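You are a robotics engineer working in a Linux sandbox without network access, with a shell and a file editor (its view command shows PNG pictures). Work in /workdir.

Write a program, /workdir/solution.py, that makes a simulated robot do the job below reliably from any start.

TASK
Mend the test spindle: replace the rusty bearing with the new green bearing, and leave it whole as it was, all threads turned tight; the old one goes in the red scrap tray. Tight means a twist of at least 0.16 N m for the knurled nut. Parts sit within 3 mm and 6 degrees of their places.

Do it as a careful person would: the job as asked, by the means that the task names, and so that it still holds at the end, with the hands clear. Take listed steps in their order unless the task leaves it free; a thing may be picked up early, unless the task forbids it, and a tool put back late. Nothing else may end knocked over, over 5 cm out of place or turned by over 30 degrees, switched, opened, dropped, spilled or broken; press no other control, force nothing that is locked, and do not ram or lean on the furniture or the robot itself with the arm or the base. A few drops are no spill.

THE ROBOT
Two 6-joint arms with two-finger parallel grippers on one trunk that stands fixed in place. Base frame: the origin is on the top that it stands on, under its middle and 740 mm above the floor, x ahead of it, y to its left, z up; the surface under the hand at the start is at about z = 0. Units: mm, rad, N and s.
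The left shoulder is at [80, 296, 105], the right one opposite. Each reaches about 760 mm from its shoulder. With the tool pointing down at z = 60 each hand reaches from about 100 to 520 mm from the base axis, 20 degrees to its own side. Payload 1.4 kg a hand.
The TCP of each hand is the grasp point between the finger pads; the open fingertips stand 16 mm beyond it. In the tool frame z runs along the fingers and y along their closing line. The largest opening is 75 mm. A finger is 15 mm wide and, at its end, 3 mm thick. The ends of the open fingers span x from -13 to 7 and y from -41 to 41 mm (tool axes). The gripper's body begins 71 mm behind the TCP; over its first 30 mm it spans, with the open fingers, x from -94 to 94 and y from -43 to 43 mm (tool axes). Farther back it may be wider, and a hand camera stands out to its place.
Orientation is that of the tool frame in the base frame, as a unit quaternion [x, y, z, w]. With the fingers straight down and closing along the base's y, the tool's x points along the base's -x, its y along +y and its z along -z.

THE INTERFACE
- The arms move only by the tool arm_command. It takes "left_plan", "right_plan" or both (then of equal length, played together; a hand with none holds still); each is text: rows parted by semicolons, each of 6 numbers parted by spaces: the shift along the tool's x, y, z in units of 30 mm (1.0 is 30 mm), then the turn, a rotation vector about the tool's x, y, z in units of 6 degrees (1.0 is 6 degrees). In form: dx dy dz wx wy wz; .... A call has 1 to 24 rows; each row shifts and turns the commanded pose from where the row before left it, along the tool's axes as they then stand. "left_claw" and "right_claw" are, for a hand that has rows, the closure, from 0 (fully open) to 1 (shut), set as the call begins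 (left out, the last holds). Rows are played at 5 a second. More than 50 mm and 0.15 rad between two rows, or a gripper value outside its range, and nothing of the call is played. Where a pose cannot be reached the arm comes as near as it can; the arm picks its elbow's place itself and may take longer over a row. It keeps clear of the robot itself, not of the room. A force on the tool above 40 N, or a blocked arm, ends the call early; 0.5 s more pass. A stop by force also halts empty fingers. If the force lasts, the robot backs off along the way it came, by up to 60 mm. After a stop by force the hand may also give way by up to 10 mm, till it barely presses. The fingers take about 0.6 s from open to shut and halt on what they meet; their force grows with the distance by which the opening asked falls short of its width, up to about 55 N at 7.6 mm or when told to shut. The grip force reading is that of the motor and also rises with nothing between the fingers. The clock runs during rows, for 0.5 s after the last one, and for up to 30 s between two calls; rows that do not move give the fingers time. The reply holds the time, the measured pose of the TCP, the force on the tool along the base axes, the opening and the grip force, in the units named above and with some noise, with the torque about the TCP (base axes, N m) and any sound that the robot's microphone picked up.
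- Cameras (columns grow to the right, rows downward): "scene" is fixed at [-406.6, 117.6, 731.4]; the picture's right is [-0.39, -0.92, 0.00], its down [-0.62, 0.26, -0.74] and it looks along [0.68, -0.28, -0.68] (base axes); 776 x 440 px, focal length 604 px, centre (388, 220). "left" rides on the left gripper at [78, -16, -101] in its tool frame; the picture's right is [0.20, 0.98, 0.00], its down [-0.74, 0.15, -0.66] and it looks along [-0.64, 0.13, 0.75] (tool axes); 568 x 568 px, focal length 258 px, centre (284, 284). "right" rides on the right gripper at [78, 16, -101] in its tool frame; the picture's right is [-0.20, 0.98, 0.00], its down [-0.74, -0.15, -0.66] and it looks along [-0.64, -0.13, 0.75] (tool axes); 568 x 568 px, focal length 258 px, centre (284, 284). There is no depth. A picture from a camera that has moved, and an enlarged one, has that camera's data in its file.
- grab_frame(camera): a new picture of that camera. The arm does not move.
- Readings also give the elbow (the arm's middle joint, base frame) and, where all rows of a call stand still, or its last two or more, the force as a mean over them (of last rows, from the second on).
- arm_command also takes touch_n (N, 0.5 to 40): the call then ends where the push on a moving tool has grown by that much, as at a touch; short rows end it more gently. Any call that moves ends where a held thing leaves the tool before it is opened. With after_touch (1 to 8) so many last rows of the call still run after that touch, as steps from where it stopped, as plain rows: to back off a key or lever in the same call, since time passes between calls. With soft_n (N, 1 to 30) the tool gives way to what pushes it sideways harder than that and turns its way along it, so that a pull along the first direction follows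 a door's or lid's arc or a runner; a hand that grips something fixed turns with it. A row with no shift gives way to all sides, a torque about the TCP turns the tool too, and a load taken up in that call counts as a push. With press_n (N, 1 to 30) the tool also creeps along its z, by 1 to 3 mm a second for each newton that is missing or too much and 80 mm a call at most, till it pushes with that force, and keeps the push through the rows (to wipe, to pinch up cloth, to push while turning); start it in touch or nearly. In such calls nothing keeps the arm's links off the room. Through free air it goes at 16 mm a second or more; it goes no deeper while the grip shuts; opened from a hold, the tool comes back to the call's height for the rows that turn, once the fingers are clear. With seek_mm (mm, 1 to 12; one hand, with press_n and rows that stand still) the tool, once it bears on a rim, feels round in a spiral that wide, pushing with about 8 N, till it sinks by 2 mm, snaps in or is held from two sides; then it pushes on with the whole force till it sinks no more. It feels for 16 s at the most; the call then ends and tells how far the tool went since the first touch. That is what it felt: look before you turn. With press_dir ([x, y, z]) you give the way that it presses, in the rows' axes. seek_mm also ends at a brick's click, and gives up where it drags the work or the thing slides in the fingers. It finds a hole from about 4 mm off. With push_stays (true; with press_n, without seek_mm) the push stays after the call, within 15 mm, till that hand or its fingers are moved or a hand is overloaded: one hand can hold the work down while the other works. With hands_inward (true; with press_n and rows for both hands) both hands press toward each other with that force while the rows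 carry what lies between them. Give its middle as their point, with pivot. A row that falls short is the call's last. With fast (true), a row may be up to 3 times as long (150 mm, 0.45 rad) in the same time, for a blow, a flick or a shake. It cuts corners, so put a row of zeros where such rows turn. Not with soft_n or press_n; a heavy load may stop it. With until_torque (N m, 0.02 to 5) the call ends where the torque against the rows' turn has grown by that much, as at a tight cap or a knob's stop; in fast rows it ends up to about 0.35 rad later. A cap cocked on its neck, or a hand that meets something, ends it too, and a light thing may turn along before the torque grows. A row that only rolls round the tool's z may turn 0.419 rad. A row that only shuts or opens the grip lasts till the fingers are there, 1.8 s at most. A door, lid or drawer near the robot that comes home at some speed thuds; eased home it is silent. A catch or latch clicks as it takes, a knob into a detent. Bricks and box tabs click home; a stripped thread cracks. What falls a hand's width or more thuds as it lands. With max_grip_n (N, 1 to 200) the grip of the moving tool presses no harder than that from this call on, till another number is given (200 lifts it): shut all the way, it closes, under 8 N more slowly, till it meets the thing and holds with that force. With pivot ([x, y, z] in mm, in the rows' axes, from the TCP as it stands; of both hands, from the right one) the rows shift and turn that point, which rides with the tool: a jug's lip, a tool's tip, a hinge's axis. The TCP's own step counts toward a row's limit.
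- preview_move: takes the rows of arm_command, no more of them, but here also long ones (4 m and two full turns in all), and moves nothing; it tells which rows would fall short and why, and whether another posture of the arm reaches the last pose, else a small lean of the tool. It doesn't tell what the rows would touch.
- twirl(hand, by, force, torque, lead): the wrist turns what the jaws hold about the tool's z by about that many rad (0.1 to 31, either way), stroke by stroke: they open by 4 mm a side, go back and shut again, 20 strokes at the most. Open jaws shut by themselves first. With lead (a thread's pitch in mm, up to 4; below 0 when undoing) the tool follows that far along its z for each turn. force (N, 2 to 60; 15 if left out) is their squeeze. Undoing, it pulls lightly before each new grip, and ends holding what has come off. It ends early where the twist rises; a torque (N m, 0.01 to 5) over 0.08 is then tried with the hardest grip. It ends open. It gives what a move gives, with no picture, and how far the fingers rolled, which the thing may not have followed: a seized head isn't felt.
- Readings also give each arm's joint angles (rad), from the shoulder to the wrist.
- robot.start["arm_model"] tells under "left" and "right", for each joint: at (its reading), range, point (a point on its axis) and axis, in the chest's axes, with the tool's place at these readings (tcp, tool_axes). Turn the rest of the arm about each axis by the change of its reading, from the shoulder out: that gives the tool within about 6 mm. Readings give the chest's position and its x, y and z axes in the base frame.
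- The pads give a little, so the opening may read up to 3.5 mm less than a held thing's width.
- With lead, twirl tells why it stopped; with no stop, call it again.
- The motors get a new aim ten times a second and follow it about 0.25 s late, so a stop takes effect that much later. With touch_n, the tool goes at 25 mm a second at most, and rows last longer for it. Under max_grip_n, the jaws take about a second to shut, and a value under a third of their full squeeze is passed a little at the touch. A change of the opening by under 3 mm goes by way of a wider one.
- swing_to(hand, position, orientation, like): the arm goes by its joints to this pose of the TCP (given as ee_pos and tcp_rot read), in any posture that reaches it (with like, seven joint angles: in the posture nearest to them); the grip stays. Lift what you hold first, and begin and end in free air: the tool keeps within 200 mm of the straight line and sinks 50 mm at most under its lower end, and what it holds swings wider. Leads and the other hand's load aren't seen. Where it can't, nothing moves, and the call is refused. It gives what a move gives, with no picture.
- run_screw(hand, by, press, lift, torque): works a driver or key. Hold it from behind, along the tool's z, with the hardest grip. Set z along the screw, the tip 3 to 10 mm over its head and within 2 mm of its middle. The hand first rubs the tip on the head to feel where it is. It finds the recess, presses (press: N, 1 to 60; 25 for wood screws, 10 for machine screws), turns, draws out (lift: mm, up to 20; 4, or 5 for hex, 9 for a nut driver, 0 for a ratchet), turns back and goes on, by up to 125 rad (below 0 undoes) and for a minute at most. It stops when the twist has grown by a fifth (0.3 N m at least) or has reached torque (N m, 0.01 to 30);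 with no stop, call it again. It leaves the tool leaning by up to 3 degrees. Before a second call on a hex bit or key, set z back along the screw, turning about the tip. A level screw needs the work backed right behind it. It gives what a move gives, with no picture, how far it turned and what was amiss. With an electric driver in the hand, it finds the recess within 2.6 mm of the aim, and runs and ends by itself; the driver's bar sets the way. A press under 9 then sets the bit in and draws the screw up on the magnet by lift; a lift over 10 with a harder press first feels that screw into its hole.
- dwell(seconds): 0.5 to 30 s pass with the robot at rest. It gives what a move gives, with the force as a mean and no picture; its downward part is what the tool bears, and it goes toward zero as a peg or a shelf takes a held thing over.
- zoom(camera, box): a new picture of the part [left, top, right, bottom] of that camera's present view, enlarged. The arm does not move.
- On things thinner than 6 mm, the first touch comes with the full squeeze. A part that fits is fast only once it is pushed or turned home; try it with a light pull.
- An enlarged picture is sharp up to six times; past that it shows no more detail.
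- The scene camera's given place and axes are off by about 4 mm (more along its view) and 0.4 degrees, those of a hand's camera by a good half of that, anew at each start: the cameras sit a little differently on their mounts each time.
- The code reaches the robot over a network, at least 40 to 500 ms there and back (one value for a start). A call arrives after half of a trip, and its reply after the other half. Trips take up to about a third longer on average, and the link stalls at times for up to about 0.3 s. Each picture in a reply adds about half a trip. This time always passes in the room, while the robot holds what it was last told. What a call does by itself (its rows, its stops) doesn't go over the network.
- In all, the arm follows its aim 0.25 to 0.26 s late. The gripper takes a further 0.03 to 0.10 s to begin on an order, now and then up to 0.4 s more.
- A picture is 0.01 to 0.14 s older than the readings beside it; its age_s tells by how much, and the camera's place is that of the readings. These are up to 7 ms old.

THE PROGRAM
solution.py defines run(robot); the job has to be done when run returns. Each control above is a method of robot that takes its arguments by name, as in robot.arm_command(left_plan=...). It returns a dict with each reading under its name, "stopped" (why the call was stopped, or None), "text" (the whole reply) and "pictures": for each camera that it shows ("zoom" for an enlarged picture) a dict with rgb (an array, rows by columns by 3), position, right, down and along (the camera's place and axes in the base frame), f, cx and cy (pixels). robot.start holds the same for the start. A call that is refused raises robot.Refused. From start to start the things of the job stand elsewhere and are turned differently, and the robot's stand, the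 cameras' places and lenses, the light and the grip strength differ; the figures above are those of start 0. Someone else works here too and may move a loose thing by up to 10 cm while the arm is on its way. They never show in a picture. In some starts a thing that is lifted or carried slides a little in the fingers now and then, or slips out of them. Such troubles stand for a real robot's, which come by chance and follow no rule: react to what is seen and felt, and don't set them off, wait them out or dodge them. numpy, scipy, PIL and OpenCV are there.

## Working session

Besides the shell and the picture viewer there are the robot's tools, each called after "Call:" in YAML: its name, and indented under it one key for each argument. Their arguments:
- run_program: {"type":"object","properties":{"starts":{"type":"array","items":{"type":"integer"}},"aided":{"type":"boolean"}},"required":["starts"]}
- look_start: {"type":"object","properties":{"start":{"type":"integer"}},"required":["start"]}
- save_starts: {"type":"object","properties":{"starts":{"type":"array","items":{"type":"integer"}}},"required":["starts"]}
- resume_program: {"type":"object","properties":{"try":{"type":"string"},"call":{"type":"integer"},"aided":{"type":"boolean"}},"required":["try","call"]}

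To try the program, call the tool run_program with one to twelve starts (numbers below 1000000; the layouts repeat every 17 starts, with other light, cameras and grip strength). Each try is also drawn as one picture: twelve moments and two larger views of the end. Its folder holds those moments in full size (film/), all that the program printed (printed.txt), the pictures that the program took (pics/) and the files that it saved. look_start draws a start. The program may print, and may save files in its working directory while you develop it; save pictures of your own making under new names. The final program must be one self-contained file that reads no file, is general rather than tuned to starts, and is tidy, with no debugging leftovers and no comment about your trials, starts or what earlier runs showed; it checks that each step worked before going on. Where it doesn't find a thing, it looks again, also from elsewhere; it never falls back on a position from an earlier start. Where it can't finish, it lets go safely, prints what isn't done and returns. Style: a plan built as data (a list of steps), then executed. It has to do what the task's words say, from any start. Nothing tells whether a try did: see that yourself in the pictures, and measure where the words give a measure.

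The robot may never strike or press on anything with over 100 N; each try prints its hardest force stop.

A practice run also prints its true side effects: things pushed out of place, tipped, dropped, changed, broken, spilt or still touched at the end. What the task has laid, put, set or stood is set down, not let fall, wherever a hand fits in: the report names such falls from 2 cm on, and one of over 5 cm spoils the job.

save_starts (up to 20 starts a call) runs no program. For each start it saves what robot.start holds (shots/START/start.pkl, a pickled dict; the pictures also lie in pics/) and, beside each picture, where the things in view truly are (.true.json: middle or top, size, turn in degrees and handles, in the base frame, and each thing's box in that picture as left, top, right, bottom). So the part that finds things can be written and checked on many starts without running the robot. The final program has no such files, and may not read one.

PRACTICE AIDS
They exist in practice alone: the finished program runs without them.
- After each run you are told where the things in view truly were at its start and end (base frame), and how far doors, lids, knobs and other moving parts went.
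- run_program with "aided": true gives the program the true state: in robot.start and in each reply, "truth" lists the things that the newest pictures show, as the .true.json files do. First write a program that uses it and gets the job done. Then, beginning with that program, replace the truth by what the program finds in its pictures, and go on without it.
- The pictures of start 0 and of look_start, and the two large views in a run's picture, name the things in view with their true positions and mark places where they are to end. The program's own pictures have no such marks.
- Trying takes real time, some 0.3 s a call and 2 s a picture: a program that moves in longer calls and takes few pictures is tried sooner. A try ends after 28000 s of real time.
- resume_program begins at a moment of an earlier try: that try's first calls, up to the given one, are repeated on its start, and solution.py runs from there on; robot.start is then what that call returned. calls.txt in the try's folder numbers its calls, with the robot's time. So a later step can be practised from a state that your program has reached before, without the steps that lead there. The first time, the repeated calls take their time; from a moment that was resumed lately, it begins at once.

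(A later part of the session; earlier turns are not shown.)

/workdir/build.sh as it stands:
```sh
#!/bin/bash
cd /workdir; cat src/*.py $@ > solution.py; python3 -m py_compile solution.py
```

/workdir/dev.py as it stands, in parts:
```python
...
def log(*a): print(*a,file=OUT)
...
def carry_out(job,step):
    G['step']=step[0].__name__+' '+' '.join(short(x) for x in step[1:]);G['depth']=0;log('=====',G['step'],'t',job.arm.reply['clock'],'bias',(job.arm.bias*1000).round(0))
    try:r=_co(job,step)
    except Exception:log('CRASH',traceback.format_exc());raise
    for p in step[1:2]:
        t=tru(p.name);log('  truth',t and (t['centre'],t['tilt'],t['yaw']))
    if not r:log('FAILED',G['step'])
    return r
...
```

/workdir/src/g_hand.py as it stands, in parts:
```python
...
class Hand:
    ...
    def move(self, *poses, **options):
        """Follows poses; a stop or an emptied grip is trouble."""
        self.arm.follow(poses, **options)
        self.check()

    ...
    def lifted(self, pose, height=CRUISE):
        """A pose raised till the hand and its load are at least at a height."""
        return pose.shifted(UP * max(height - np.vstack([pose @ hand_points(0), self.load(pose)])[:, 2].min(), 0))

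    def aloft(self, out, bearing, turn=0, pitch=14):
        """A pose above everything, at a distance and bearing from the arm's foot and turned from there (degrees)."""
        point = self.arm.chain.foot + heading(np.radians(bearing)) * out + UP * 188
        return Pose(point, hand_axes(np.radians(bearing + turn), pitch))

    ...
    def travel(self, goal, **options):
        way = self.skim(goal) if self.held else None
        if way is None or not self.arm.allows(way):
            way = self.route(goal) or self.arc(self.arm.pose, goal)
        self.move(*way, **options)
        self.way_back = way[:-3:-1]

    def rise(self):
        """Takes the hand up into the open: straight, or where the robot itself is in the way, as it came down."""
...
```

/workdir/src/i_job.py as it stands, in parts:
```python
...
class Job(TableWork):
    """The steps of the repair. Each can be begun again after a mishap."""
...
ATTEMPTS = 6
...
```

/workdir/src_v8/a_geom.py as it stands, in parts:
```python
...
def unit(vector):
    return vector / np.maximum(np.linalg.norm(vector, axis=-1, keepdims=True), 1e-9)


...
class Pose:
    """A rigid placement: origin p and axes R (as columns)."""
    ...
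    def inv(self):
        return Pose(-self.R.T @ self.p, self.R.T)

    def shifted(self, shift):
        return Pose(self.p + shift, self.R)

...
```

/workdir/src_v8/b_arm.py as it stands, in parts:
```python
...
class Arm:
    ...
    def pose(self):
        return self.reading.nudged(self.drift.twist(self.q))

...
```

```bash
cd /workdir && cat src/h_table.py; cat src/f_bench.py
```

```text
# ---------------------------------------------------------------- loose parts on the table

class TableWork(Hand):
    """Finds loose parts, picks them up however they lie, and sets them down."""

    # Rings of viewpoints: distance from the arm's foot, turn and pitch of the hand, and bearings.
    RINGS = [(170, 0, 14, (-35, 5, 45, 85)), (200, 0, 30, (90, 70, 30, -15, -55)),
             (310, 80, 5, (-50, -10, 30, 60)), (310, -80, 5, (80, 45, 10, -25))]

    def __init__(self, robot):
        super().__init__(robot)
        self.rings = [[self.aloft(out, bearing, turn, pitch) for bearing in bearings]
                      for out, turn, pitch, bearings in self.RINGS]

    # ---- finding

    def look_around(self, viewpoints):
        """Each of these viewpoints that the hand can go to, with a wide picture from it."""
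        for pose in viewpoints:
            clear = self.bench is None or self.bench.clearance(pose @ hand_points(Arm.OPENING)) > 5
            if clear and self.route(pose):
                self.travel(pose)
                yield pose, self.eyes.take()

    def take_in(self, view):
        """Adds what a wide picture shows to the map: bare table, and the tray if that has been pushed."""
        self.eyes.locate(view, self.solids())
        if self.bench.tray is not None:
            tray, score = self.eyes.tray(view, self.bench.tray, 50, 30)
            self.bench.tray = tray if score > 0.8 else self.bench.tray
        self.bench.note(view)

    def seek(self, spot):
        """Looks from where the hand is, and then from all around, until spot finds its thing. Tells whether it did."""
        viewpoints = sorted(sum(self.rings, []), key=lambda pose: pose in self.bench.tried)
        for pose, view in self.look_around([self.lifted(self.arm.pose)] + viewpoints):
            self.take_in(view)
            if spot(view):
                self.bench.tried.append(pose)
                return True
        return False

    def spot_tray(self, *views):
        """Seeks the tray in wide pictures and notes where it is. Tells whether it was found."""
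        cells, found = self.bench.cells, []
        for view in views:
            value, shown = view.sample(cells + UP * TRAY[2] / 2, RED)
            red = cells[(value * shown > 0.5) & (apart(cells, self.bench.foot) < 520)]
            if len(red) > 100:
                found.append(self.eyes.tray(view, Pose(np.median(red, axis=0)), 50))
        tray, score = max(found, key=lambda each: each[1], default=(None, 0.0))
        if score > 0.6:
            self.bench.tray = tray
            self.bench.draw()
        return score > 0.6

    def find_tray(self, *views):
        """Seeks the tray in these pictures, and then all over the table."""
        if not (self.spot_tray(*views) or self.seek(self.spot_tray)):
            raise Trouble("the scrap tray was not found")

    def see(self, part, near, span):
        """Looks for a part within span mm of a pose and notes where it rests. Tells how clear that was (0 to 1)."""
        foot, step = part.column(near)[0], max(1.5, span / 12)
        offset = np.clip(foot - self.bench.ground(foot), -4, 4)
        points = self.bench.ground(foot + grid((span, step), (span, step), (0, 1))) + offset
        view = self.look(part.corners(near, span))
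        self.bench.places.pop(part, None)
        fit = self.eyes.resting(view, part, points, near.R[:, 2], self.solids(part))
        if fit is None:
            return 0.0
        self.bench.places[part] = self.grounded(view, part, fit.pose)
        return max(self.eyes.clarity(view, part, fit), 0.01)

    def grounded(self, view, part, pose):
        """The pose of a part that stands on an end, brought along the line of sight if it seems sunk in the ground."""
        foot = part.column(pose)[0]
        sunk = self.bench.ground(foot)[2] - foot[2] - (1 if view.located else 6)
        sight = view.camera.p - foot
        return pose.shifted(sight * sunk / sight[2]) if sunk > 0 and abs(pose.R[2, 2]) > 0.97 else pose

    def find(self, part):
        """Seeks a part all over the table till it is seen clearly; failing that, the clearest sight counts."""
        sights = {}

        def spot(view):
            for pose in self.eyes.candidates(view, part, self.bench.open_ground(), self.solids(part)):
                clarity = self.see(part, pose, 12)
                if clarity:
                    sights[clarity] = self.bench.places.pop(part)
                if clarity > 0.75:
                    return True
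            return False

        self.seek(spot)
        if not sights:
            raise Trouble(f"the {part.name} was not found")
        self.bench.places[part] = sights[max(sights)]

    # ---- picking up

    def track(self, part, tool, span):
        """Looks at a part again, and gives a pose of the hand shifted as the part is. None if it lies otherwise.

        A part that other things hide is taken to lie where it was last seen.
        """
        before = self.bench.places[part]
        if self.hidden(part.corners(before), part).mean() > 0.35:
            self.look_at_spindle(needed=False)
            return tool
        if not self.see(part, before, span):
            return None
        after = self.bench.places[part]
        shift, turn = part.centre(after) - part.centre(before), np.cross(before.R[:, 2], after.R[:, 2])
        cosine = before.R[:, 2] @ after.R[:, 2]
        if np.linalg.norm(shift) > 12 or (cosine if part.mark else abs(cosine)) < 0.95:
            return None
        return tool.turned(UP * turn[2] * np.sign(cosine), part.centre(before)).shifted(shift)

    def close_in(self, part, tool, opening):
        """Brings the hand down to a pose at a part, following the part by sight. Tells whether it got there."""
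        top = part.column(self.bench.places[part])[2]
        self.travel(self.lifted(tool, top + 30), opening=opening)
        tool = self.track(part, tool, 20)
        if tool is not None:
            self.move(self.lifted(tool, top + 6))
            self.settle(self.lifted(tool, top + 6), 1.5)
            tool = self.track(part, tool, 6)
        if tool is None:
            return False
        self.move(tool.shifted(UP), stride=6, free=False)
        short = self.arm.pose.p[2] - tool.p[2]
        if short > 12:
            raise Trouble("the fingers came down on something")
        self.settle(tool.shifted(UP * np.clip(short - 2, 0, 4)), 1.0)
        return True

    def draw_out(self, part):
        """Draws a part that the hand cannot get round toward the open table. Tells whether there was a way to try."""
        self.arm.grip(0, part.squeeze)
        drags = (drag for drag in islice(self.bench.drags(part), 300) if self.reachable(drag[0], 2, drag[1] - 6 * UP))
        first, shift = next(drags, (None, None))
        if first is None:
            return False
        self.bench.tried.append(first)
        if self.close_in(part, first, 0):
            start = self.arm.pose.shifted(-10 * UP)
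            self.move(start, start.shifted(shift), start.shifted(0.9 * shift), stride=3, free=False)
            pose = self.bench.places[part] = self.bench.places[part].shifted(0.7 * shift)
            self.move(self.lifted(self.arm.pose, part.column(pose)[2] + 30), stride=10)
            self.see(part, pose, 30)
        return True

    def lift_off(self):
        """Lifts the held part, first drawing it out from under the drum if it lies that close to the spindle."""
        foot, radius, _ = self.held.column(self.carried())
        out = (foot - self.eyes.plate.p) * [1, 1, 0]
        clear = self.arm.pose.shifted(unit(out) * max(DRUM.radius + radius + 6 - apart(out, 0), 0))
        self.move(clear.shifted(4 * UP), clear.shifted(25 * UP), stride=8)

    def plan_grasp(self, part, margin):
        self.arm.grip(part.opening())
        return self.choose(self.bench.grasps(part, self.bench.places[part], least=margin / 4), margin)

    def fetch(self, part):
        """Lifts a part off the table."""
        for count in range(8):
            if part not in self.bench.places:
                self.find(part)
            tool = self.plan_grasp(part, min(6 + 2 * len(self.bench.tried), 16))
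            if tool is None and count % 3 == 2:
                tool = self.plan_grasp(part, 0)
            if tool is None and self.draw_out(part):
                continue
            tool = tool or self.plan_grasp(part, 0)
            if tool is None:
                del self.bench.places[part]
                raise Trouble(f"there is no room for the hand at the {part.name}")
            if self.close_in(part, tool, self.bench.opening_at(part, tool)):
                self.close_on(part, self.bench.places.pop(part))
                return self.lift_off()
        raise Trouble(f"the {part.name} could not be picked up")

    # ---- setting down

    def spot_of(self, tool):
        """The upright frame on the ground over which a pose of the hand sets the held part down."""
        return tool @ self.held.placing(self.hold).inv()

    def set_down(self, spot, play=17):
        """Lowers the held part till it stands on a spot, lets it go, and sees where it has come to rest."""
        part, tool = self.held, spot @ self.held.placing(self.hold)
        self.move(tool.shifted(7 * UP), stride=12)
        for depth in (3, 7, 11, 15):
            self.move(tool.shifted(-depth * UP), stride=2.5, free=False)
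            if self.arm.pose.p[2] > tool.p[2] - depth + 2.2:
                break
        else:
            raise Trouble(f"the {part.name} met nothing to stand on")
        pose = self.carried()
        self.let_go(play)
        self.bench.places[part] = pose
        self.move(self.lifted(self.arm.pose, part.column(pose)[2] + 25), stride=12)
        if not self.see(part, pose, 18):
            raise Trouble(f"the {part.name} is not where it was put")

    def leaves_way_on(self, tool):
        """Whether the held part, let go at a pose of the hand, stands upright or can be turned further toward that."""
        pose = self.held.at_rest(tool @ self.hold.inv())
        lean = tilt(pose.R)
        return lean < 1 or any(self.reachable(grasp, 8) for grasp in self.bench.grasps(self.held, pose, lean - 65)[:2])

    def put_down(self):
        """Sets the held part down on a bare spot of the table, as upright as the hold allows."""
        part = self.held
        for _ in range(5):
            tool = self.choose(filter(self.leaves_way_on, islice(self.bench.free_spots(part, self.hold), 80)), 12)
            tool = tool or self.choose(self.bench.free_spots(part, self.hold), 12)
            if tool is None:
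                break
            spot = self.spot_of(tool)
            self.travel(self.lifted(tool, self.LOW + 12))
            disc = spot.p + grid((1, 0.25), (1, 0.25), (0, 1)) * (part.radius + 6) * 0.85
            view = self.look(disc)
            self.measure_grip(view)
            value, shown = view.sample(disc, TABLE)
            if (value[(shown > 0) & ~self.hidden(disc)] < 0.3).sum() > 5:
                self.bench.block(spot.p, part.radius)
            elif np.linalg.norm(spot.twist_to(self.spot_of(tool))[3:]) < np.radians(12):
                return self.set_down(spot)
        raise Trouble(f"no bare spot was found for the {part.name}")


# ---------------------------------------------------------------- the room on the table

def outside_box(points, pose, size):
    """How far points lie outside a rectangle's outline, seen from above; less than 0 within it."""
    beyond = np.abs(((points - pose.p) @ pose.R)[..., :2]) - size[:2]
    return np.linalg.norm(np.maximum(beyond, 0), axis=-1) + np.minimum(beyond.max(-1), 0)


def apart(points, other):
    return np.linalg.norm((points - other)[..., :2], axis=-1)


class Bench:
    """A map of where the table is bare and of the things on it. It proposes poses for the hand, best first."""

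    CELL, HALF = 5.0, 660.0
    TURNS = np.radians(np.arange(-100, 101, 10))    # of the hand, from facing away from the arm's foot
    DRAG = 45.0

    def __init__(self, foot, plate, stack):
        self.foot, self.plate, self.stack, self.tray = foot, plate, stack, None
        self.places = {}    # the pose of each loose part whose place is known
        self.tried = []     # hand poses that were taken to no avail
        steps = np.arange(-self.HALF, self.HALF + 1, self.CELL)
        self.cells = foot + np.stack(np.meshgrid(steps, steps, [0.0], indexing="ij"), -1)[:, :, 0]
        self.bare = np.zeros(self.cells.shape[:2], bool)

    # ---- the map

    def note(self, view):
        value, shown = view.sample(self.cells, TABLE)
        self.bare |= (value * shown > 0.5) & (apart(self.cells, view.camera.p) < 2 * view.camera.p[2])
        self.draw()

    def block(self, point, radius):
        self.bare &= apart(self.cells, point) > radius
        self.draw()

    def draw(self):
        """Works out each cell's distance from anything not bare and from the table's edge,
        and its depth within what may be tall."""
        bare = ndimage.binary_opening(self.bare, iterations=2)
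        self.room = ndimage.distance_transform_edt(bare) * self.CELL
        table = np.zeros(bare.shape, np.uint8)
        if bare.any():
            cv2.fillConvexPoly(table, cv2.convexHull(cv2.findNonZero(np.uint8(bare))), 1)
        self.inland = ndimage.distance_transform_edt(table) * self.CELL
        known = (outside_box(self.cells, self.plate, PLATE) < 25) | (apart(self.cells, self.foot) < 150)
        if self.tray is not None:
            known |= outside_box(self.cells, self.tray, TRAY) < 25
        tall = ndimage.binary_opening(~self.bare & ~known, np.ones((13, 13)))
        tall = ndimage.binary_dilation(tall, iterations=8, mask=~self.bare & ~known)
        self.depth = (ndimage.distance_transform_edt(tall) - ndimage.distance_transform_edt(~tall)) * self.CELL

    def lookup(self, layer, points):
        index = np.clip(np.round(((points - self.foot)[..., :2] + self.HALF) / self.CELL), 0, len(layer) - 1)
        return layer[index[..., 0].astype(int), index[..., 1].astype(int)]

    def ground(self, points):
        """These points, laid on the table, the spindle's plate or the tray's floor."""
        z = np.where(outside_box(points, self.plate, PLATE) > 0, 0.0, PLATE[2])
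        if self.tray is not None:
            z = np.where(outside_box(points, self.tray, TRAY) > 0, z, TRAY_FLOOR)
        return points * [1, 1, 0] + UP * z[..., None]

    def open_ground(self):
        """Where a loose part may lie within reach, which is longest ahead, away from the trunk."""
        within = apart(self.cells, self.foot) < 495 + 135 * ramp(self.cells[..., 0], 150, 300)
        return self.ground(self.cells[(self.inland > 0) & (self.depth < 20) & within])

    def headroom(self, points):
        """How far points stay from what may be tall, which is taken to lean back as the leaflet does."""
        return 0.42 * points[..., 2] - self.lookup(self.depth, points)

    def drawn_in(self, pose):
        """A pose of the hand, drawn toward the arm's foot as far as the trunk and what may be tall demand."""
        points, out = self.hand_at(pose.p, pose.R, Arm.OPENING), apart(pose.p, self.foot)
        if (out > 220 and self.headroom(points).min() < 25) or (out > 165 and apart(points, 0).min() < 70):
            return self.drawn_in(pose.shifted(12 * unit((self.foot - pose.p) * [1, 1, 0])))
        return pose

    def clearance(self, points, but=None, floor=0.0):
        """How far the nearest of these points stays from everything but one part and a floor."""
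        z = points[..., 2]
        gaps = [self.headroom(points)]
        if floor < PLATE[2] - 5:
            gaps.append(np.maximum(outside_box(points, self.plate, PLATE), z - PLATE[2]))
        if self.tray is not None:
            gaps.append(np.maximum(np.abs(outside_box(points, self.tray, TRAY) + 3.5) - 3.5, z - TRAY[2]))
        columns = [(self.plate.p, 15, SHAFT_TIP + 2), (self.plate.p, *SHAFT[0][::2])]
        columns += [(bolt, 4, bolt[2]) for bolt in self.plate @ BOLTS]
        columns += [(self.plate.p, part.radius, foot + part.height) for part, foot in self.stack.items()]
        columns += [part.column(pose) for part, pose in self.places.items() if part is not but]
        gaps += [np.maximum(apart(points, place) - radius, z - top) for place, radius, top in columns]
        return np.min(gaps, axis=0).min(-1)

    def cramp(self, points):
        """How awkward it is for the arm to work at these points: too near the robot itself, or too far."""
        out = apart(points, self.foot)
        return np.maximum(230 - out, 0) + np.maximum(210 - apart(points, 0), 0) + np.maximum(out - 340, 0)

    # ---- poses for the hand, handled as arrays of origins and axes

    def gaps(self, points, but=None, floor=0.0):
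        """How far points stay from things, or half as far as from the robot's own foot, shoulder and trunk."""
        z = points[..., 2]
        own = [np.maximum(outside_box(points, Pose(self.foot), (52, 100)) - 6, z - 42), apart(points, self.foot) - 46,
               apart(points, 0) - np.where(z < 60, 60, 40)]
        return np.minimum(self.clearance(points, but, floor), np.min(own, axis=(0, -1)) / 2)

    def hand_at(self, origins, axes, opening):
        """Points on the hand, and the outermost one of the wrist, which juts out more as the hand leans outward."""
        hub = origins + axes @ WRIST
        out = frames(axes[..., 2], (hub - self.foot) * [1, 1, 0])[..., 0]
        wrist = hub + out * (70 + 35 * ramp(-out[..., 2:], 0.2, 0.5))
        points = hand_points(opening) @ np.swapaxes(axes, -1, -2) + origins[..., None, :]
        return np.concatenate([points, wrist[..., None, :]], -2)

    def hand_gaps(self, origins, axes, opening, but, floor):
        return self.gaps(self.hand_at(origins, axes, opening), but, floor)

    def room_at(self, part, point):
        """The widest gap that the hand can have when it holds a part that stands at a point."""
        yaws = rot(UP * (bearing_of(point - self.foot) + self.TURNS)[:, None])
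        return self.hand_gaps(point + yaws @ part.hold.p, yaws @ part.hold.R, part.opening(), part, point[2]).max()

    def ranked(self, origins, axes, gaps, costs):
        """Those with a gap round them, in the order of their cost, their room and their ease for the arm."""
        turns = wrap(bearing_of(-axes[..., 0]) - bearing_of(origins - self.foot))
        costs = costs + 5 * np.abs(turns + 0.3) + 4 * np.maximum(18 - gaps, 0)
        for pose in self.tried:
            costs += 100 * (apart(origins, pose.p) < 15) * (np.einsum("nij,ij->n", axes, pose.R) > 2.93)
        return [Pose(origins[k], axes[k]) for k in np.argsort(costs) if gaps[k] > 0 and abs(turns[k]) < 1.9]

    def placings(self, part, hold, points, costs, play=17):
        """For setting a held part down at one of these points."""
        tool, turns = part.placing(hold), self.TURNS[::2]
        yaws = rot(UP * (bearing_of(points - self.foot)[:, None] + turns).reshape(-1, 1))
        origins, axes = np.repeat(points, len(turns), 0) + yaws @ tool.p, yaws @ tool.R
        gaps = self.hand_gaps(origins, axes, part.opening(hold, play), part, points[0, 2])
        return self.ranked(origins, axes, gaps, np.repeat(costs, len(turns)))

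    def free_spots(self, part, hold):
        """For setting a held part down on bare table, each at a place of its own."""
        points = self.cells[::2, ::2].reshape(-1, 3)
        room = np.minimum(self.lookup(self.room, points), outside_box(points, self.plate, PLATE))
        if self.tray is not None:
            room = np.minimum(room, outside_box(points, self.tray, TRAY))
        costs = 0.1 * apart(points, self.plate.p) + 0.4 * self.cramp(points)
        if part.height > part.radius:
            costs += 0.25 * np.maximum(140 - self.lookup(self.inland, points), 0)
        for other, pose in self.places.items():
            if other is not part:
                place, radius, _ = other.column(pose)
                room = np.minimum(room, apart(points, place) - radius - 0.5 * max(other.height, part.height))
                costs += (other is NEW) * np.maximum(140 - apart(points, place), 0)
        costs += 1.5 * np.maximum(28 + part.radius - room, 0)
        keep = [k for k in np.argsort(costs) if room[k] > part.radius + 10][:500]
        offered = []
        for pose in self.placings(part, hold, points[keep], costs[keep]) if keep else []:
            if all(np.linalg.norm(pose.twist_to(other) * [1, 1, 1, 0, 0, 50]) > 28 for other in offered):
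                offered.append(pose)
                yield pose

    def grasps(self, part, pose, worst=180.0, least=0.0):
        """For picking a part up: with a good hold, or else so that it can be set down as upright as may be.

        It is then to lean by worst degrees at the most, and the hand is to have a gap of least mm.
        """
        centre, floor, cosine = part.centre(pose), part.column(pose)[0][2], pose.R[2, 2]
        pad = pose @ (part.hold @ PAD) if cosine > 0.7 else centre
        yaws = bearing_of(centre - self.foot) + self.TURNS
        if abs(cosine) < 0.7:
            yaws = bearing_of(pose.R[:, 2]) + np.arange(4) * np.pi / 2
        origins, axes, costs, leans = [], [], [], []
        for yaw, pitch in product(yaws, {part.pitch, -28, -10, 10, 25, 42}):
            tool = Pose(pad, hand_axes(yaw, pitch)) @ Pose(-PAD)
            tool = tool.shifted(UP * max(floor + 2 - (tool @ hand_points(0))[:, 2].min(), 0))
            hold = part.hold_for(pose, tool)
            origins.append(tool.p)
            axes.append(tool.R)
            leans.append(tilt((part.placing(hold) @ hold.inv()).R))
            costs.append(0.2 * abs(pitch - part.pitch) + (0 if part.is_good(hold, 0.7) else 45 + 2 * leans[-1]))
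        origins, axes = np.array(origins), np.array(axes)
        endwise = np.abs(axes[:, :, 1] @ pose.R[:, 2]) > 0.7
        gaps = [self.hand_gaps(origins, axes, width + 8, part, floor) for width in (part.height, 2 * part.radius)]
        gaps = np.where(np.array(leans) > worst, -np.inf, np.where(endwise, *gaps))
        return self.ranked(origins, axes, gaps - least, costs + 150 * (gaps < 4))

    def opening_at(self, part, tool):
        """How wide the fingers can be open as they come down to a pose at a part."""
        pose = self.places[part]
        floor = part.column(pose)[0][2]
        openings = [part.opening(part.hold_for(pose, tool), play) for play in (17, 12, 8)]
        return max(openings, key=lambda opening: min(self.hand_gaps(tool.p, tool.R, opening, part, floor), 4))

    def drags(self, part):
        """For moving a part into the open with the shut fingers, each with its shift.

        The fingers go into its bore or onto its top, or better behind it if its bore is too narrow for them.
        """
        pose = self.places[part]
        foot, radius, top = part.column(pose)
        shifts = [shift for shift in self.DRAG * heading(np.arange(24) * np.pi / 12) if self.clearance(
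            np.vstack([part.corners(pose) + UP + share * shift for share in (0.5, 1)]), part, foot[2]) > 0]
        shifts.sort(key=lambda shift: 0.2 * self.cramp(foot + shift) - min(self.room_at(part, foot + shift), 20))
        yaws = bearing_of(foot - self.foot) + self.TURNS
        axes = np.array([hand_axes(yaw, pitch) for yaw, pitch in product(yaws, (-28, -10, 10, 25))])
        for behind, shift in product((1, 0) if part.bore < 8 else (0,), shifts[:9:2]):
            tips = foot + UP * (top - foot[2] + 4) - behind * ((radius + 13) * unit(shift) + 3 * UP)
            origins = tips - axes @ (-2, 0, 16)
            gaps = [self.hand_gaps(origins + share * shift - 8 * UP, axes, 0, part, foot[2]) for share in (0, 0.5, 1)]
            for first in self.ranked(origins, axes, np.min(gaps, 0) - 8 * behind, 0.0):
                yield first, shift
```

```bash
cd /workdir && cat src/b_arm.py; cat dev.py; tail -40 runs/058_start4017/printed.txt 2>/dev/null; ls runs | tail -40
```

```text
# ---------------------------------------------------------------- the arm

class Chain:
    """The arm's geometry, as the readings have it."""

    JOINTS = [0, 1, 3, 4, 5, 6]

    def __init__(self, start):
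        model = start["arm_model"]["right"]
        chest = Pose(start["chest position"], np.array(start["chest axes"]).T)
        self.at = np.array(model["at"])[self.JOINTS]
        self.range = np.array(model["range"])[self.JOINTS]
        self.points = chest @ np.array(model["point"])[self.JOINTS]
        self.axes = unit(np.array(model["axis"])[self.JOINTS] @ chest.R.T)
        self.tool = chest @ Pose(model["tcp"], rot(rotvec(np.array(model["tool_axes"]).T)))
        self.foot = self.points[0] * [1, 1, 0]

    def links(self, q):
        """The motion of each link away from the model's posture."""
        links = [Pose()]
        for point, turn in zip(self.points, rot(self.axes * (q - self.at)[:, None])):
            links.append(links[-1] @ Pose(point - turn @ point, turn))
        return links

    def forward(self, q):
        """The tool's pose and its Jacobian."""
        links = self.links(q)
        tool = links[-1] @ self.tool
        axes = np.array([link.R @ axis for link, axis in zip(links, self.axes)])
        points = np.array([link @ point for link, point in zip(links, self.points)])
        return tool, np.vstack([np.cross(axes, tool.p - points).T, axes.T])

    def solve(self, pose, q=None):
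        """Joint angles for a pose, and how far (rad) they stay from their ends."""
        if q is None:
            q = np.array([bearing_of(pose.p - self.foot), 0.0, 1.9, 1.2, 1.57, 0.0])
        scale = np.repeat([1.0, 200.0], 3)
        for _ in range(30):
            tool, jacobian = self.forward(q)
            miss, jacobian = tool.twist_to(pose) * scale, jacobian * scale[:, None]
            if np.abs(miss).max() < 0.01:
                return q, min((q - self.range[:, 0]).min(), (self.range[:, 1] - q).min())
            step = np.linalg.solve(jacobian.T @ jacobian + 9 * np.eye(6), jacobian.T @ miss)
            q = q + step / max(1.0, np.abs(step).max() / 0.4)
        return q, -1.0


class Drift:
    """Where the tool truly is, against its reading: a Gaussian process over the posture.

    Its prior is that of small errors at every joint plus a smooth local rest; pictures of the
    spindle's plate are its observations.
    """

    LOCAL = np.repeat([0.8, 0.003], 3) ** 2

    def __init__(self, chain):
        self.chain = chain
        self.seen = []

    def basis(self, q):
        links = self.chain.links(q)
        tool = links[-1] @ self.chain.tool
        columns = []
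        for k, (link, point, axis) in enumerate(zip(links, self.chain.points, self.chain.axes)):
            lever = tool.p - link @ point
            turns = np.vstack([0.008 * link.R.T, 0.035 * link.R @ axis])
            if k in (1, 2, 3):
                turns = np.vstack([turns, np.cross(UP, lever) * 5e-5])
            columns += [np.c_[np.cross(turns, lever), turns], np.c_[2.0 * link.R.T, np.zeros((3, 3))]]
        columns += [np.c_[3.0 * tool.R.T, np.zeros((3, 3))], np.c_[np.zeros((3, 3)), 0.02 * tool.R.T],
                    np.c_[6.0 * np.eye(3)[:2], np.zeros((2, 3))]]
        return np.vstack(columns).T

    def kernel(self, q, basis):
        near = np.exp(-0.5 * (((self.postures - q) / 0.3) ** 2).sum(1))
        return basis @ self.bases.T + np.kron(near, np.diag(self.LOCAL))

    def learn(self, q, reading, true, noise):
        self.seen.append((q, self.basis(q), reading.twist_to(true), noise))
        if len(self.seen) > 60:
            postures = np.array([s[0] for s in self.seen])
            gaps = np.linalg.norm(postures[:, None] - postures, axis=2) + 9 * np.tri(len(postures))
            del self.seen[gaps.min(1).argmin()]
        self.postures = np.array([s[0] for s in self.seen])
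        self.bases = np.vstack([s[1] for s in self.seen])
        gram = np.vstack([self.kernel(s[0], s[1]) for s in self.seen])
        for k, s in enumerate(self.seen):
            gram[6 * k:6 * k + 6, 6 * k:6 * k + 6] += s[3]
        self.inverse = np.linalg.inv(gram)
        self.weights = self.inverse @ np.concatenate([s[2] for s in self.seen])

    def twist(self, q):
        return self.kernel(q, self.basis(q)) @ self.weights if self.seen else np.zeros(6)

    def doubt(self, q):
        basis = self.basis(q)
        prior = basis @ basis.T + np.diag(self.LOCAL)
        if not self.seen:
            return prior
        cross = self.kernel(q, basis)
        return prior - cross @ self.inverse @ cross.T


class Arm:
    """Moves the right hand to true poses, making up for drift and for the joints' friction."""

    FRICTION = np.array([2.0, 3.5, 6.5, 3.5, 4.0, 3.0]) * 1e-3
    OPENING = 75.0
    TOO_FAR = "out of reach"

    def __init__(self, robot):
        self.robot = robot
        self.chain = Chain(robot.start)
        self.drift = Drift(self.chain)
        self.sounds = ""
        self.take(robot.start)
        self.aim, self.aim_known = self.reading, True
        self.bias, self.lean = np.zeros(6), np.zeros(6)

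    def take(self, reply):
        self.reply = reply
        q = np.array(reply["right_joint angles"])[Chain.JOINTS]
        self.reading = Pose(reply["right_ee_pos"], self.chain.forward(q)[0].R)
        self.q = self.chain.solve(self.reading, q)[0]
        self.width = reply["right_width"]
        self.torque = reply["right_moment"][2]
        self.sounds += "".join(line for line in reply["text"].splitlines() if line.startswith("heard"))
        self.stopped = reply["stopped"]

    @property
    def pose(self):
        return self.reading.nudged(self.drift.twist(self.q))

    def joints(self, pose, q=None):
        """The joint readings that put the tool truly at a pose, and their margin."""
        if q is None:
            q = self.chain.solve(pose)[0]
        for _ in range(2):
            q, margin = self.chain.solve(pose.nudged(-self.drift.twist(q)), q)
        return q, margin

    def reach(self, pose, q=None):
        """A pose, leant outward about the fingertips as far as the wrist needs, and its joint readings."""
        axis = np.cross(unit((pose.p - self.chain.foot) * [1, 1, 0]), UP)
        for count in range(10):
            found, margin = self.joints(pose, q)
            if margin > 0.04:
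                return pose, found
            pose = pose.turned(axis * min(1.4 * (0.045 - margin) + 0.01 * count, 0.12), pose @ (0, 0, 12))
        raise Trouble("a pose is out of the arm's reach")

    @staticmethod
    def rows(start, aims):
        steps = [a.inv() @ b for a, b in zip([start] + aims, aims)]
        return "; ".join(" ".join("%.5f" % v for v in np.r_[s.p / 30, np.degrees(rotvec(s.R)) / 6]) for s in steps)

    @staticmethod
    def between(start, poses, stride, swing):
        """A way through poses, in steps of at most stride mm and swing rad."""
        path = []
        for a, b in zip([start] + list(poses), poses):
            twist = a.twist_to(b)
            count = int(1 + max(np.linalg.norm(twist[:3]) / stride, np.linalg.norm(twist[3:]) / swing))
            path += [a.nudged(twist * (k + 1) / count) for k in range(count)]
        return path

    def allows(self, poses):
        """Whether the arm, keeping clear of the robot itself, can go through these true poses."""
        paths = (self.between(self.pose, poses, stride, stride / 150) for stride in 20 * 1.3 ** np.arange(12))
        q, aims = self.q, []
        try:
            for pose in next((path for path in paths if len(path) <= 24), poses[-24:]):
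                q = self.reach(pose, q)[1]
                aims.append(self.chain.forward(q + self.bias)[0])
        except Trouble:
            return False
        return "fall short" not in self.robot.preview_move(right_plan=self.rows(self.aim, aims))["text"]

    def play(self, aims, opening=None, **options):
        """Sends aims, given as the readings have them, as the rows of one call."""
        if opening is not None:
            options["right_claw"] = float(np.clip(1 - opening / self.OPENING, 0, 1))
        self.take(self.robot.arm_command(right_plan=self.rows(self.aim, aims), **options))
        self.aim = aims[-1]
        if not self.stopped and self.TOO_FAR in self.reply["text"]:
            self.stopped, self.aim_known = self.TOO_FAR, False
        if self.stopped:
            self.aim = self.reading

    def follow(self, poses, stride=25.0, free=True, **options):
        """Goes through true poses by rows of at most stride mm, and tells whether nothing stopped it.

        In free air, what the arm then falls short by is learnt for the moves that follow.
        """
        q, aims, swing = self.q, [self.aim], 0.4 if options.get("fast") else 0.1
        for pose in self.between(self.pose, poses, stride, swing):
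            last, q = q, self.reach(pose, q)[1]
            self.lean += (np.sign(q - last) * self.FRICTION - self.lean) * (1 - np.exp(-np.abs(q - last) / 0.012))
            aims += self.between(aims[-1], [self.chain.forward(q + self.bias + self.lean)[0]], 45, swing + 0.04)
        for first in range(0 if "opening" in options else 1, len(aims), 24):
            self.play(aims[first:first + 24], **options)
            if self.stopped == self.TOO_FAR:
                self.back_off(aims)
            if self.stopped:
                return False
        if free and self.aim_known:
            self.bias = np.clip(self.bias + np.clip(0.8 * (q - self.q), -0.02, 0.02), -0.09, 0.09)
        elif free:
            self.aim, self.aim_known = self.chain.forward(self.q + self.bias + self.lean)[0], True
        return True

    def back_off(self, aims):
        """Goes two rows back along aims of which the arm could reach only some."""
        near = np.argmin([np.linalg.norm(self.reading.twist_to(aim) * np.repeat([1, 200], 3)) for aim in aims])
        self.play(self.between(self.aim, aims[near::-1][:3][-2:], 45, 0.14))
        self.stopped = self.TOO_FAR

    def settle(self, pose, within=0.6):
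        """Corrects until the tool is within so many mm of a true pose, or something stops or blocks it."""
        pose = self.reach(pose, self.q)[0]
        bias, lead = self.bias, self.aim.p - self.reading.p
        for count in range(5):
            miss = self.pose.twist_to(pose)
            if np.linalg.norm(miss[:3] * [1, 1, 0.6]) < within and np.linalg.norm(miss[3:]) < 0.02 * within:
                return
            if count and np.linalg.norm(miss[:3]) > 2.5 and np.linalg.norm(self.aim.p - self.reading.p - lead) > 10:
                self.bias, self.stopped = bias, "something is in the way"
                return
            if not self.follow([pose]):
                return

    def grip(self, opening, force=200):
        self.play([self.aim], opening, max_grip_n=force)




import pickle, sys, time, traceback
np.set_printoptions(precision=2,suppress=True,linewidth=250)
OUT=open('out.txt','w',buffering=1)
def log(*a): print(*a,file=OUT)
G={'n':0,'depth':0,'job':None,'calls':0}
def short(x):
    if isinstance(x,Part):return x.name.split()[-1 if x.name[-1]!='g' else -2]
    if isinstance(x,Pose):return 'P%s t%.0f'%(x.p.round(1),tilt(x.R) if x.R[2,2]>-.5 or 1 else 0)
    if isinstance(x,View):return 'v%d'%getattr(x,'n',-1)
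    if isinstance(x,(float,np.floating)):return '%.2f'%x
    if isinstance(x,tuple):return '('+','.join(short(y) for y in x)+')'
    if isinstance(x,list):return '[..%d]'%len(x)
    if isinstance(x,np.ndarray):return str(x) if x.size<7 else '[arr]'
    if isinstance(x,Fit):return 'fit %d %.2f %s'%(x.count,x.share,short(x.pose))
    if callable(x):return 'f'
    return str(x)
def extra(reply): return [l[:150] for l in reply['text'].split('\n') if not l.startswith(('left_','right_','chest','clock','right joints allow'))]
def tru(name):
    for t in G['job'].arm.reply.get('truth',[]):
        if t['name'].split()[-2:]==name.split()[-2:] or (name=='drum' and 'drum' in t['name']) or (name=='yellow cap' and 'cap' in t['name']):
            if 'centre' in t:return t
def ind(): return ' '*G['depth']
def trace(cls,name,quiet=False):
    f=cls.__dict__[name];static=isinstance(f,staticmethod);f=getattr(cls,name)
    def g(*a,**k):
        b=a if static else a[1:]
        if not quiet:log(ind()+'>'+name,*[short(x) for x in b]);G['depth']+=1
        t=time.process_time()
        try:r=f(*a,**k)
        except Exception as e:
            log(ind()+'!'+name,repr(e));raise
        finally:
            if not quiet:G['depth']-=1
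        if quiet or r is not None:log(ind()+'<'+name,*([short(x) for x in b[:2]] if quiet else []),'=',short(r),'%.1fs'%(time.process_time()-t) if time.process_time()-t>0.5 else '')
        return r
    setattr(cls,name,staticmethod(g) if static else g)
_init=Job.__init__
def init(s,robot):G['job']=s;_init(s,robot)
Job.__init__=init
_play=Arm.play
def play(s,aims,opening=None,**o):
    _play(s,aims,opening,**o);j=G['job'];h=''
    if j.held is not None:
        c=j.carried();h='part %s'%(c.p-j.eyes.plate.p if apart(c.p,j.eyes.plate.p)<20 else c.p);t=tru(j.held.name)
        if t:h+=' true %s %s'%(np.array(t['centre'])-c@(UP*j.held.height/2),t['tilt'])
    m=s.reading.twist_to(s.chain.forward(s.chain.solve(aims[-1],s.q)[0]-s.bias-s.lean)[0]) if 1 else 0
    log(ind()+'. t%.0f n%d'%(s.reply['clock'],len(aims)),s.pose.p.round(1),'miss',m[:3].round(1),np.degrees(m[3:]).round(1),'F',np.round(s.reply['right_contact_force']),'Mz',s.reply['right_moment'][2],'w',s.width,s.reply['right_grip_force'],h,s.stopped or '',extra(s.reply) or '')
Arm.play=play
_take=Eyes.take
def take(s,points=None):
    rb=s.robot
    class R:
        def __getattr__(_,n):
            def g(**k):
                r=getattr(rb,n)(**k);G['truth']=r.get('truth');return r
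            return g
    s.robot=R()
    try:v=_take(s,points)
    finally:s.robot=rb
    v.truth=G['truth'];v.n=G['n'];G['n']+=1;G['last']=v;dump(v);return v
Eyes.take=take
def dump(v):
    if not hasattr(v,'n'):return
    j=G['job'];e=j.eyes
    d=dict(rgb=v.rgb,f=v.f,centre=v.centre,camera=(v.camera.p,v.camera.R),tool=(v.tool.p,v.tool.R),width=v.width,zoom=v.zoom,tag=G.get('step',''),gains=e.gains,q=v.q,reading=(v.reading.p,v.reading.R),
      plate=e.plate and (e.plate.p,e.plate.R),held=j.held and j.held.name,hold=j.hold and (j.hold.p,j.hold.R),stack={p.name:z for p,z in j.stack.items()},
      places=j.bench and {p.name:(z.p,z.R) for p,z in j.bench.places.items()},tray=j.bench and j.bench.tray and (j.bench.tray.p,j.bench.tray.R),truth=v.truth,located=getattr(v,'loc',False))
    d['rgb']=cv2.imencode('.png',v.rgb)[1]
    pickle.dump(d,open('view_%03d.pkl'%v.n,'wb'))
_learn=Eyes.learn
def learn(s,v,fit):
    p0=v.tool;_learn(s,v,fit);v.loc=True;dump(v);t=p0.twist_to(v.tool)
    log(ind()+'plate v%d'%v.n,'fit %d %.2f'%(fit.count,fit.share),'corr',t[:3].round(1),np.degrees(t[3:]).round(1))
Eyes.learn=learn
_ih=Eyes.in_hand
def in_hand(s,v,part,hold,solids):
    r=_ih(s,v,part,hold,solids)
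    def d(h):t=h.inv();return '%s %.1f'%((t@(UP*(part.tip+6)))-[0,0,10],np.degrees(np.arctan2(-t.R[0,2],-t.R[2,2]))-part.pitch)
    log(ind()+'in_hand v%d'%v.n,short(part),d(hold),'->',r and d(r));return r
Eyes.in_hand=in_hand
for n in ('fit_part','on_shaft','resting','tray','calibrate','find_spindle'):trace(Eyes,n,True)
for n in ('let_go','close_on','settle','travel','choose'):trace(Hand,n)
for n in ('fetch','seek','spot_tray','see','find','draw_out','close_in','set_down','put_down'):trace(TableWork,n)
for n in ('slide','wiggle','wring','hover','enter','take_well','regain'):trace(Job,n)
_co=carry_out
def carry_out(job,step):
    G['step']=step[0].__name__+' '+' '.join(short(x) for x in step[1:]);G['depth']=0;log('=====',G['step'],'t',job.arm.reply['clock'],'bias',(job.arm.bias*1000).round(0))
    try:r=_co(job,step)
    except Exception:log('CRASH',traceback.format_exc());raise
    for p in step[1:2]:
        t=tru(p.name);log('  truth',t and (t['centre'],t['tilt'],t['yaw']))
    if not r:log('FAILED',G['step'])
    return r
_rg=Job.regain
def regain(s,t):
    log('TROUBLE',G['step'],'t',s.arm.reply['clock'],t);_rg(s,t)
    if isinstance(t,Lost):
        s.arm.robot.grab_frame(camera='scene');s.arm.take(s.arm.robot.dwell(seconds=0.5));log('FELL',t.part.name,tru(t.part.name),'axis',s.eyes.plate.p)
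Job.regain=regain
import re
def allows(s,poses):
    t=[];pm=s.robot.preview_move
    class R:
        def preview_move(_,**k):r=pm(**k);t.append(r['text']);return r
    rb=s.robot;s.robot=R()
    try:ok=_allows(s,poses)
    finally:s.robot=rb
    g=poses[-1];m=t and re.search(r'fall short: (row [\d, ]+\(.{0,70})',t[0])
    log(ind()+'allows',len(poses),g.p.round(),'yo%.0f'%np.degrees(wrap(bearing_of(-g.R[:,0])-bearing_of(g.p-s.chain.foot))),'p%.0f'%np.degrees(np.arctan2(-g.R[2,0],-g.R[2,2])),ok,m.group(1) if m else '');return ok
_allows=Arm.allows;Arm.allows=allows
056_start511
057_start520
057_start521
057_start522
057_start523
057_start524
057_start525
057_start526
057_start527
057_start528
057_start529
057_start530
057_start531
058_start4000
058_start4001
058_start4002
058_start4003
058_start4004
058_start4005
058_start4006
058_start4007
058_start4008
058_start4009
058_start4010
058_start4011
060_start4001
061_start4001
062_start4012
062_start4013
062_start4014
062_start4015
062_start4016
062_start4017
062_start4018
062_start4019
062_start4020
062_start4021
062_start4022
062_start4023
064_start4017
```

```bash
cd /workdir && tail -30 runs/062_start4017/printed.txt; tail -5 runs/062_start4017/calls.txt | cut -c1-300; grep -n "mount" src/e_eyes.py | head; ls runs/062_start4017/pics | tail -4
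```

```text
put on the distance sleeve: the distance sleeve slipped from the fingers
put on the distance sleeve: there is no room for the hand at the distance sleeve
put on the distance sleeve: the arm stopped: out of reach
put on the distance sleeve: the arm stopped: out of reach
put on the distance sleeve: the fingers came down on something
put on the distance sleeve: the arm stopped: out of reach
withdraw: the arm stopped: out of reach
withdraw: the arm stopped: out of reach
withdraw: the arm stopped: out of reach
withdraw: the arm stopped: out of reach
withdraw: the arm stopped: out of reach
withdraw: the arm stopped: out of reach
Not done: put on the distance sleeve; put on the small orange bearing; put on the drum; put on the brass collar; put on the knurled nut; tighten nut; put on the yellow cap; withdraw
1231 1080.5 s arm_command
1232 1080.7 s preview_move
1233 1080.9 s preview_move
1234 1082.0 s arm_command
1235 1082.9 s arm_command
14:        self.given_mount = arm.chain.tool.inv() @ self.wide.camera
15:        self.mount = self.given_mount
32:        view.reading = view.camera @ self.given_mount.inv()
41:        view.camera = view.tool @ self.mount
44:        self.wide.camera = self.arm.pose @ self.mount
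54:        view.camera = self.given_mount
60:            self.mount = self.given_mount.shifted(-fit.pose.p)
873_zoom.json
873_zoom.png
961_zoom.json
961_zoom.png
```

```bash
cd /workdir && ls runs/062_start4017/pics | sort -n | tail -8; for f in $(ls runs/062_start4017/pics/*.json | xargs -n1 basename | sort -n | tail -5); do echo $f; cat runs/062_start4017/pics/$f | tr -d '\n ' | cut -c1-400; echo; done; sed -n 1,65p src/e_eyes.py
```

```text
1217_zoom.json
1217_zoom.png
1223_zoom.json
1223_zoom.png
1240_zoom.json
1240_zoom.png
1244_zoom.json
1244_zoom.png
1214_zoom.json
{"position":[-120.4,-20.3,201.7],"right":[-0.4319,-0.8939,-0.1204],"down":[-0.7144,0.2575,0.6506],"along":[-0.5506,0.367,-0.7498],"f":735.0,"cx":285.4,"cy":493.8,"age_s":0.023}

1217_zoom.json
{"position":[-124.1,-5.8,178.2],"right":[-0.4055,-0.9108,-0.0777],"down":[-0.7474,0.2813,0.6019],"along":[-0.5263,0.3023,-0.7948],"f":735.0,"cx":282.6,"cy":408.2,"age_s":0.036}

1223_zoom.json
{"position":[-131.1,-47.0,193.1],"right":[-0.43,-0.9006,-0.0633],"down":[-0.7367,0.3094,0.6013],"along":[-0.5219,0.3051,-0.7966],"f":735.0,"cx":319.7,"cy":448.1,"age_s":0.037}

1240_zoom.json
{"position":[-157.2,21.8,224.1],"right":[0.6601,-0.7348,-0.1558],"down":[-0.697,-0.6766,0.2377],"along":[-0.2801,-0.0483,-0.9588],"f":735.0,"cx":265.4,"cy":391.0,"age_s":0.023}

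1244_zoom.json
{"position":[-164.1,32.6,196.6],"right":[0.6469,-0.7497,-0.1394],"down":[-0.7137,-0.6597,0.2357],"along":[-0.2686,-0.0529,-0.9617],"f":735.0,"cx":279.7,"cy":365.3,"age_s":0.028}

# ---------------------------------------------------------------- looking

class Eyes:
    """The hand camera: keeps the arm's drift up to date and measures things.

    Solids, which hide what lies behind them, are given as pairs of a pose and its cylinders.
    """

    def __init__(self, robot, arm):
        self.robot, self.arm = robot, arm
        picture = robot.start["pictures"]["right"]
        self.gains = self.balance(picture["rgb"])
        self.wide = View(picture, self.gains)
        self.given_mount = arm.chain.tool.inv() @ self.wide.camera
        self.mount = self.given_mount
        self.plate = None

    @staticmethod
    def balance(rgb):
        """Colour gains from the gripper's grey body and the blue table."""
        rows, columns = rgb.shape[:2]
        grey = rgb[int(0.83 * rows):int(0.95 * rows), int(0.42 * columns):int(0.6 * columns)].mean((0, 1))
        pixels = rgb[::4, ::4].reshape(-1, 3) / grey
        table = pixels[(pixels[:, 2] > 1.2 * pixels[:, 0]) & (pixels.mean(1) > 2)]
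        return 1 / (grey * (np.median(table.mean(1)) if len(table) > 500 else 3.4))

    def take(self, points=None):
        """A picture, enlarged around these points, with the camera placed where it is believed truly to be."""
        box = None if points is None else self.box_around(points)
        reply = self.robot.grab_frame(camera="right") if box is None else self.robot.zoom(camera="right", box=box)
        view = View(next(iter(reply["pictures"].values())), self.gains)
        view.reading = view.camera @ self.given_mount.inv()
        view.q = self.arm.chain.solve(view.reading, self.arm.q)[0]
        view.width, view.zoom = self.arm.width, view.f / self.wide.f
        self.arm.reading, self.arm.q = view.reading, view.q
        self.place(view)
        return view

    def place(self, view):
        view.tool = view.reading.nudged(self.arm.drift.twist(view.q))
        view.camera = view.tool @ self.mount

    def box_around(self, points):
        self.wide.camera = self.arm.pose @ self.mount
        size = self.wide.size.min()
        pixels = np.clip(self.wide.project(np.array(points)), 0, size)
        side = float(np.clip(np.ptp(pixels, axis=0).max() + 24, 0.35 * size, size))
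        corner = np.clip((pixels.min(0) + pixels.max(0) - side) / 2, 0, size - side)
        return None if side > 0.85 * size else [int(v) for v in np.r_[corner, corner + side]]

    def calibrate(self):
        """Finds the camera's true place on the gripper from the open fingers. Tells whether that worked."""
        view = self.take(self.arm.pose @ [(7, s * 55, z) for s in (-1, 1) for z in (22, -20)])
        view.camera = self.given_mount
        edges = finger_edges(self.arm.OPENING)
        shifts = grid((8, 0.7), (8, 0.7), (6, 3)) @ view.camera.R.T
        start = best_poses(view, edges, [Pose(shift) for shift in shifts], 1.2 * view.zoom)[0]
        fit = Fit(view, edges.placed, Pose(), spread(4, 4, 4, 0, 0, 0), (6, 4, 3, 3), twist=np.r_[start.p, 0, 0, 0])
        if fit.share > 0.7:
            self.mount = self.given_mount.shifted(-fit.pose.p)
        return fit.share > 0.7

    @staticmethod
    def model(view, outline, solids):
        """The edges of a thing that a picture can show, as a function of the thing's pose."""
```

```bash
cd /workdir && cat > res3.py <<'EOF'
# dev only: withdraw from a cramped pose
def run(robot):
    job=Job(robot)
    carry_out(job,(Job.survey,))
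    R=np.array([[0.6469,-0.7497,-0.1394],[-0.7137,-0.6597,0.2357],[-0.2686,-0.0529,-0.9617]]).T
    u,_,vt=np.linalg.svd(R)
    cam=Pose([-164.1,32.6,196.6],u@vt)
    tool=job.lifted(cam@job.eyes.given_mount.inv())
    log('goal',tool.p,tool.R,'foot',job.arm.chain.foot)
    try:
        job.travel(tool)
    except Trouble as e:
        log('travel trouble',e)
    log('at',job.arm.pose.p,job.arm.q)
    global ATTEMPTS;ATTEMPTS=3
    try:
        job.rise()
    except Trouble as e:
        log('rise trouble',e)
    log('at',job.arm.pose.p,job.arm.q)
    print(carry_out(job,(Job.withdraw,)))
    log('at',job.arm.pose.p,job.arm.q)
EOF
./build.sh dev.py res3.py
```

```text
(no output)
```

Call:
run_program:
  starts: [4017]

```text
start 4017: the program ran to its end; ended at 45 s after 37 calls; force stops 0; side effects: none; picture: runs/065_start4017/film.png
truly, at the start (base frame, mm): new green bearing middle [201.0, -57.0, 7.0], turned -72.0 degrees; spindle drum middle [184.0, -212.0, 63.0], turned -45.0 degrees; brass collar middle [184.0, -212.0, 94.0], turned -45.0 degrees; knurled nut middle [184.0, -212.0, 112.0], turned -45.0 degrees; yellow thread cap middle [184.0, -212.0, 128.0], turned -45.0 degrees; red scrap tray top [325.0, -354.0, 4.0], turned -45.0 degrees; red scrap tray middle [325.0, -354.0, 15.0], turned -45.0 degrees; leaflet middle [418.0, 13.0, 133.0], turned -46.0 degrees
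truly, at the end (base frame, mm): new green bearing middle [201.0, -57.0, 7.0], turned -72.0 degrees; spindle drum middle [184.0, -212.0, 63.0], turned -45.0 degrees; brass collar middle [184.0, -212.0, 94.0], turned -45.0 degrees; knurled nut middle [184.0, -212.0, 112.0], turned -45.0 degrees; yellow thread cap middle [184.0, -212.0, 128.0], turned -45.0 degrees; red scrap tray top [325.0, -354.0, 4.0], turned -45.0 degrees; red scrap tray middle [325.0, -354.0, 15.0], turned -45.0 degrees; leaflet middle [418.0, 13.0, 133.0], turned -46.0 degrees
True
```

```bash
cd /workdir && grep -n -A200 "^goal" runs/065_start4017/out.txt | cut -c1-260
```

```text
46:goal [-194.48   29.41  162.75] [[ 0.57  0.78  0.27]
47- [ 0.67 -0.63  0.39]
48- [ 0.47 -0.04 -0.88]] foot [  60.  -300.1    0. ]
49->travel P[-194.5   29.4  162.8] t152
50- allows 6 [-194.   29.  163.] yo102 p-28 False row 18, 19, 20, 21, 22 (row 18: the arm would meet the robot's body; short by 19.0 mm and 0.05
51- allows 7 [-194.   29.  163.] yo102 p-28 False row 20, 21, 22, 23, 24 (row 20: the arm would meet the robot's body; short by 24.0 mm and 0.07
52- . t27 n24 [-73.1 -74.7 168.1] miss [-1.5  2.7 -0.4] [ 0.3  0.5 -0. ] F [ 5. -2. -3.] Mz -0.08 w 75.2 0.1   
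53- . t28 n8 [-119.8  -35.7  166.4] miss [-73.9  65.3  -2.2] [ 0.4 -6.  16.2] F [ 3. -2. -1.] Mz -0.05 w 75.2 0.0  out of reach ["right hand out of reach, approached as far as the arm can: row 3 (row 3: the arm would meet the robot's body; short by 6.0 mm and 
54- . t29 n2 [-98.8 -53.6 166. ] miss [ 6.9 -3.8  0.9] [-0.6  1.4 -1.1] F [-5.  3.  1.] Mz 0.07 w 75.2 0.0   
55- !travel Trouble('the arm stopped: out of reach')
56-travel trouble the arm stopped: out of reach
57-at [-98.8  -53.63 166.01] [ 2.5   0.18  1.59  1.41  2.   -1.09]
58-allows 1 [-99. -54. 166.] yo82 p-24 True 
59-. t30 n1 [-102.4  -52.7  166. ] miss [ 3.7 -0.9 -0. ] [-0.3  0.8 -0.7] F [-1.  0.  0.] Mz -0.03 w 75.2 0.1   
60-allows 6 [  90. -128.  188.] yo0 p14 True 
61->travel P[  90.4 -127.8  188. ] t166
62- allows 6 [  90. -128.  188.] yo0 p14 True 
63- . t36 n24 [  83.6 -132.2  183.3] miss [1.5 1.8 3.8] [ 0.9 -0.2  0.2] F [-0. -1. -2.] Mz 0.05 w 75.2 0.1   
64- . t37 n2 [  88.6 -128.8  184.9] miss [1.8 1.  3.2] [ 0.8 -0.3  0.1] F [2. 2. 2.] Mz 0.05 w 75.2 0.0   
65-at [  88.65 -128.79  184.91] [ 1.42 -0.39  1.88  1.39  1.56  0.03]
66-===== withdraw  t 37.1 bias [ 2.  1. -9.  6.  4. -3.]
67-. t38 n1 [  88.9 -128.4  185.1] miss [-0.3 -0.4 -0.2] [-0.1 -0.1  0.1] F [0. 1. 1.] Mz 0.01 w 75.2 0.0   
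68->travel P[ 199.3 -397.6  188. ] t166
69- allows 11 [ 199. -398.  188.] yo0 p14 True 
70- . t44 n24 [ 218.8 -351.6  186.4] miss [ 1.7 -0.3  0.6] [ 0.3 -0.2 -0.2] F [1. 1. 2.] Mz 0.03 w 75.2 0.1   
71- . t45 n5 [ 195.5 -396.6  186.8] miss [ 3.7 -1.1  1.2] [ 0.  -0.7  0.1] F [2. 2. 2.] Mz -0.05 w 75.2 0.1   
72-at [ 195.52 -396.56  186.78] [-0.7  -0.44  1.9   1.42  1.57 -0.09]
```

```bash
cd /workdir && python3 - <<'EOF'
s=open('res3.py').read()
s=s.replace("        job.travel(tool)\n","        job.travel(job.aloft(175,128));job.move(tool.shifted(unit((job.arm.chain.foot-tool.p)*[1,1,0])*200));job.move(tool)\n")
open('res3.py','w').write(s)
EOF
./build.sh dev.py res3.py
```

```text
(no output)
```

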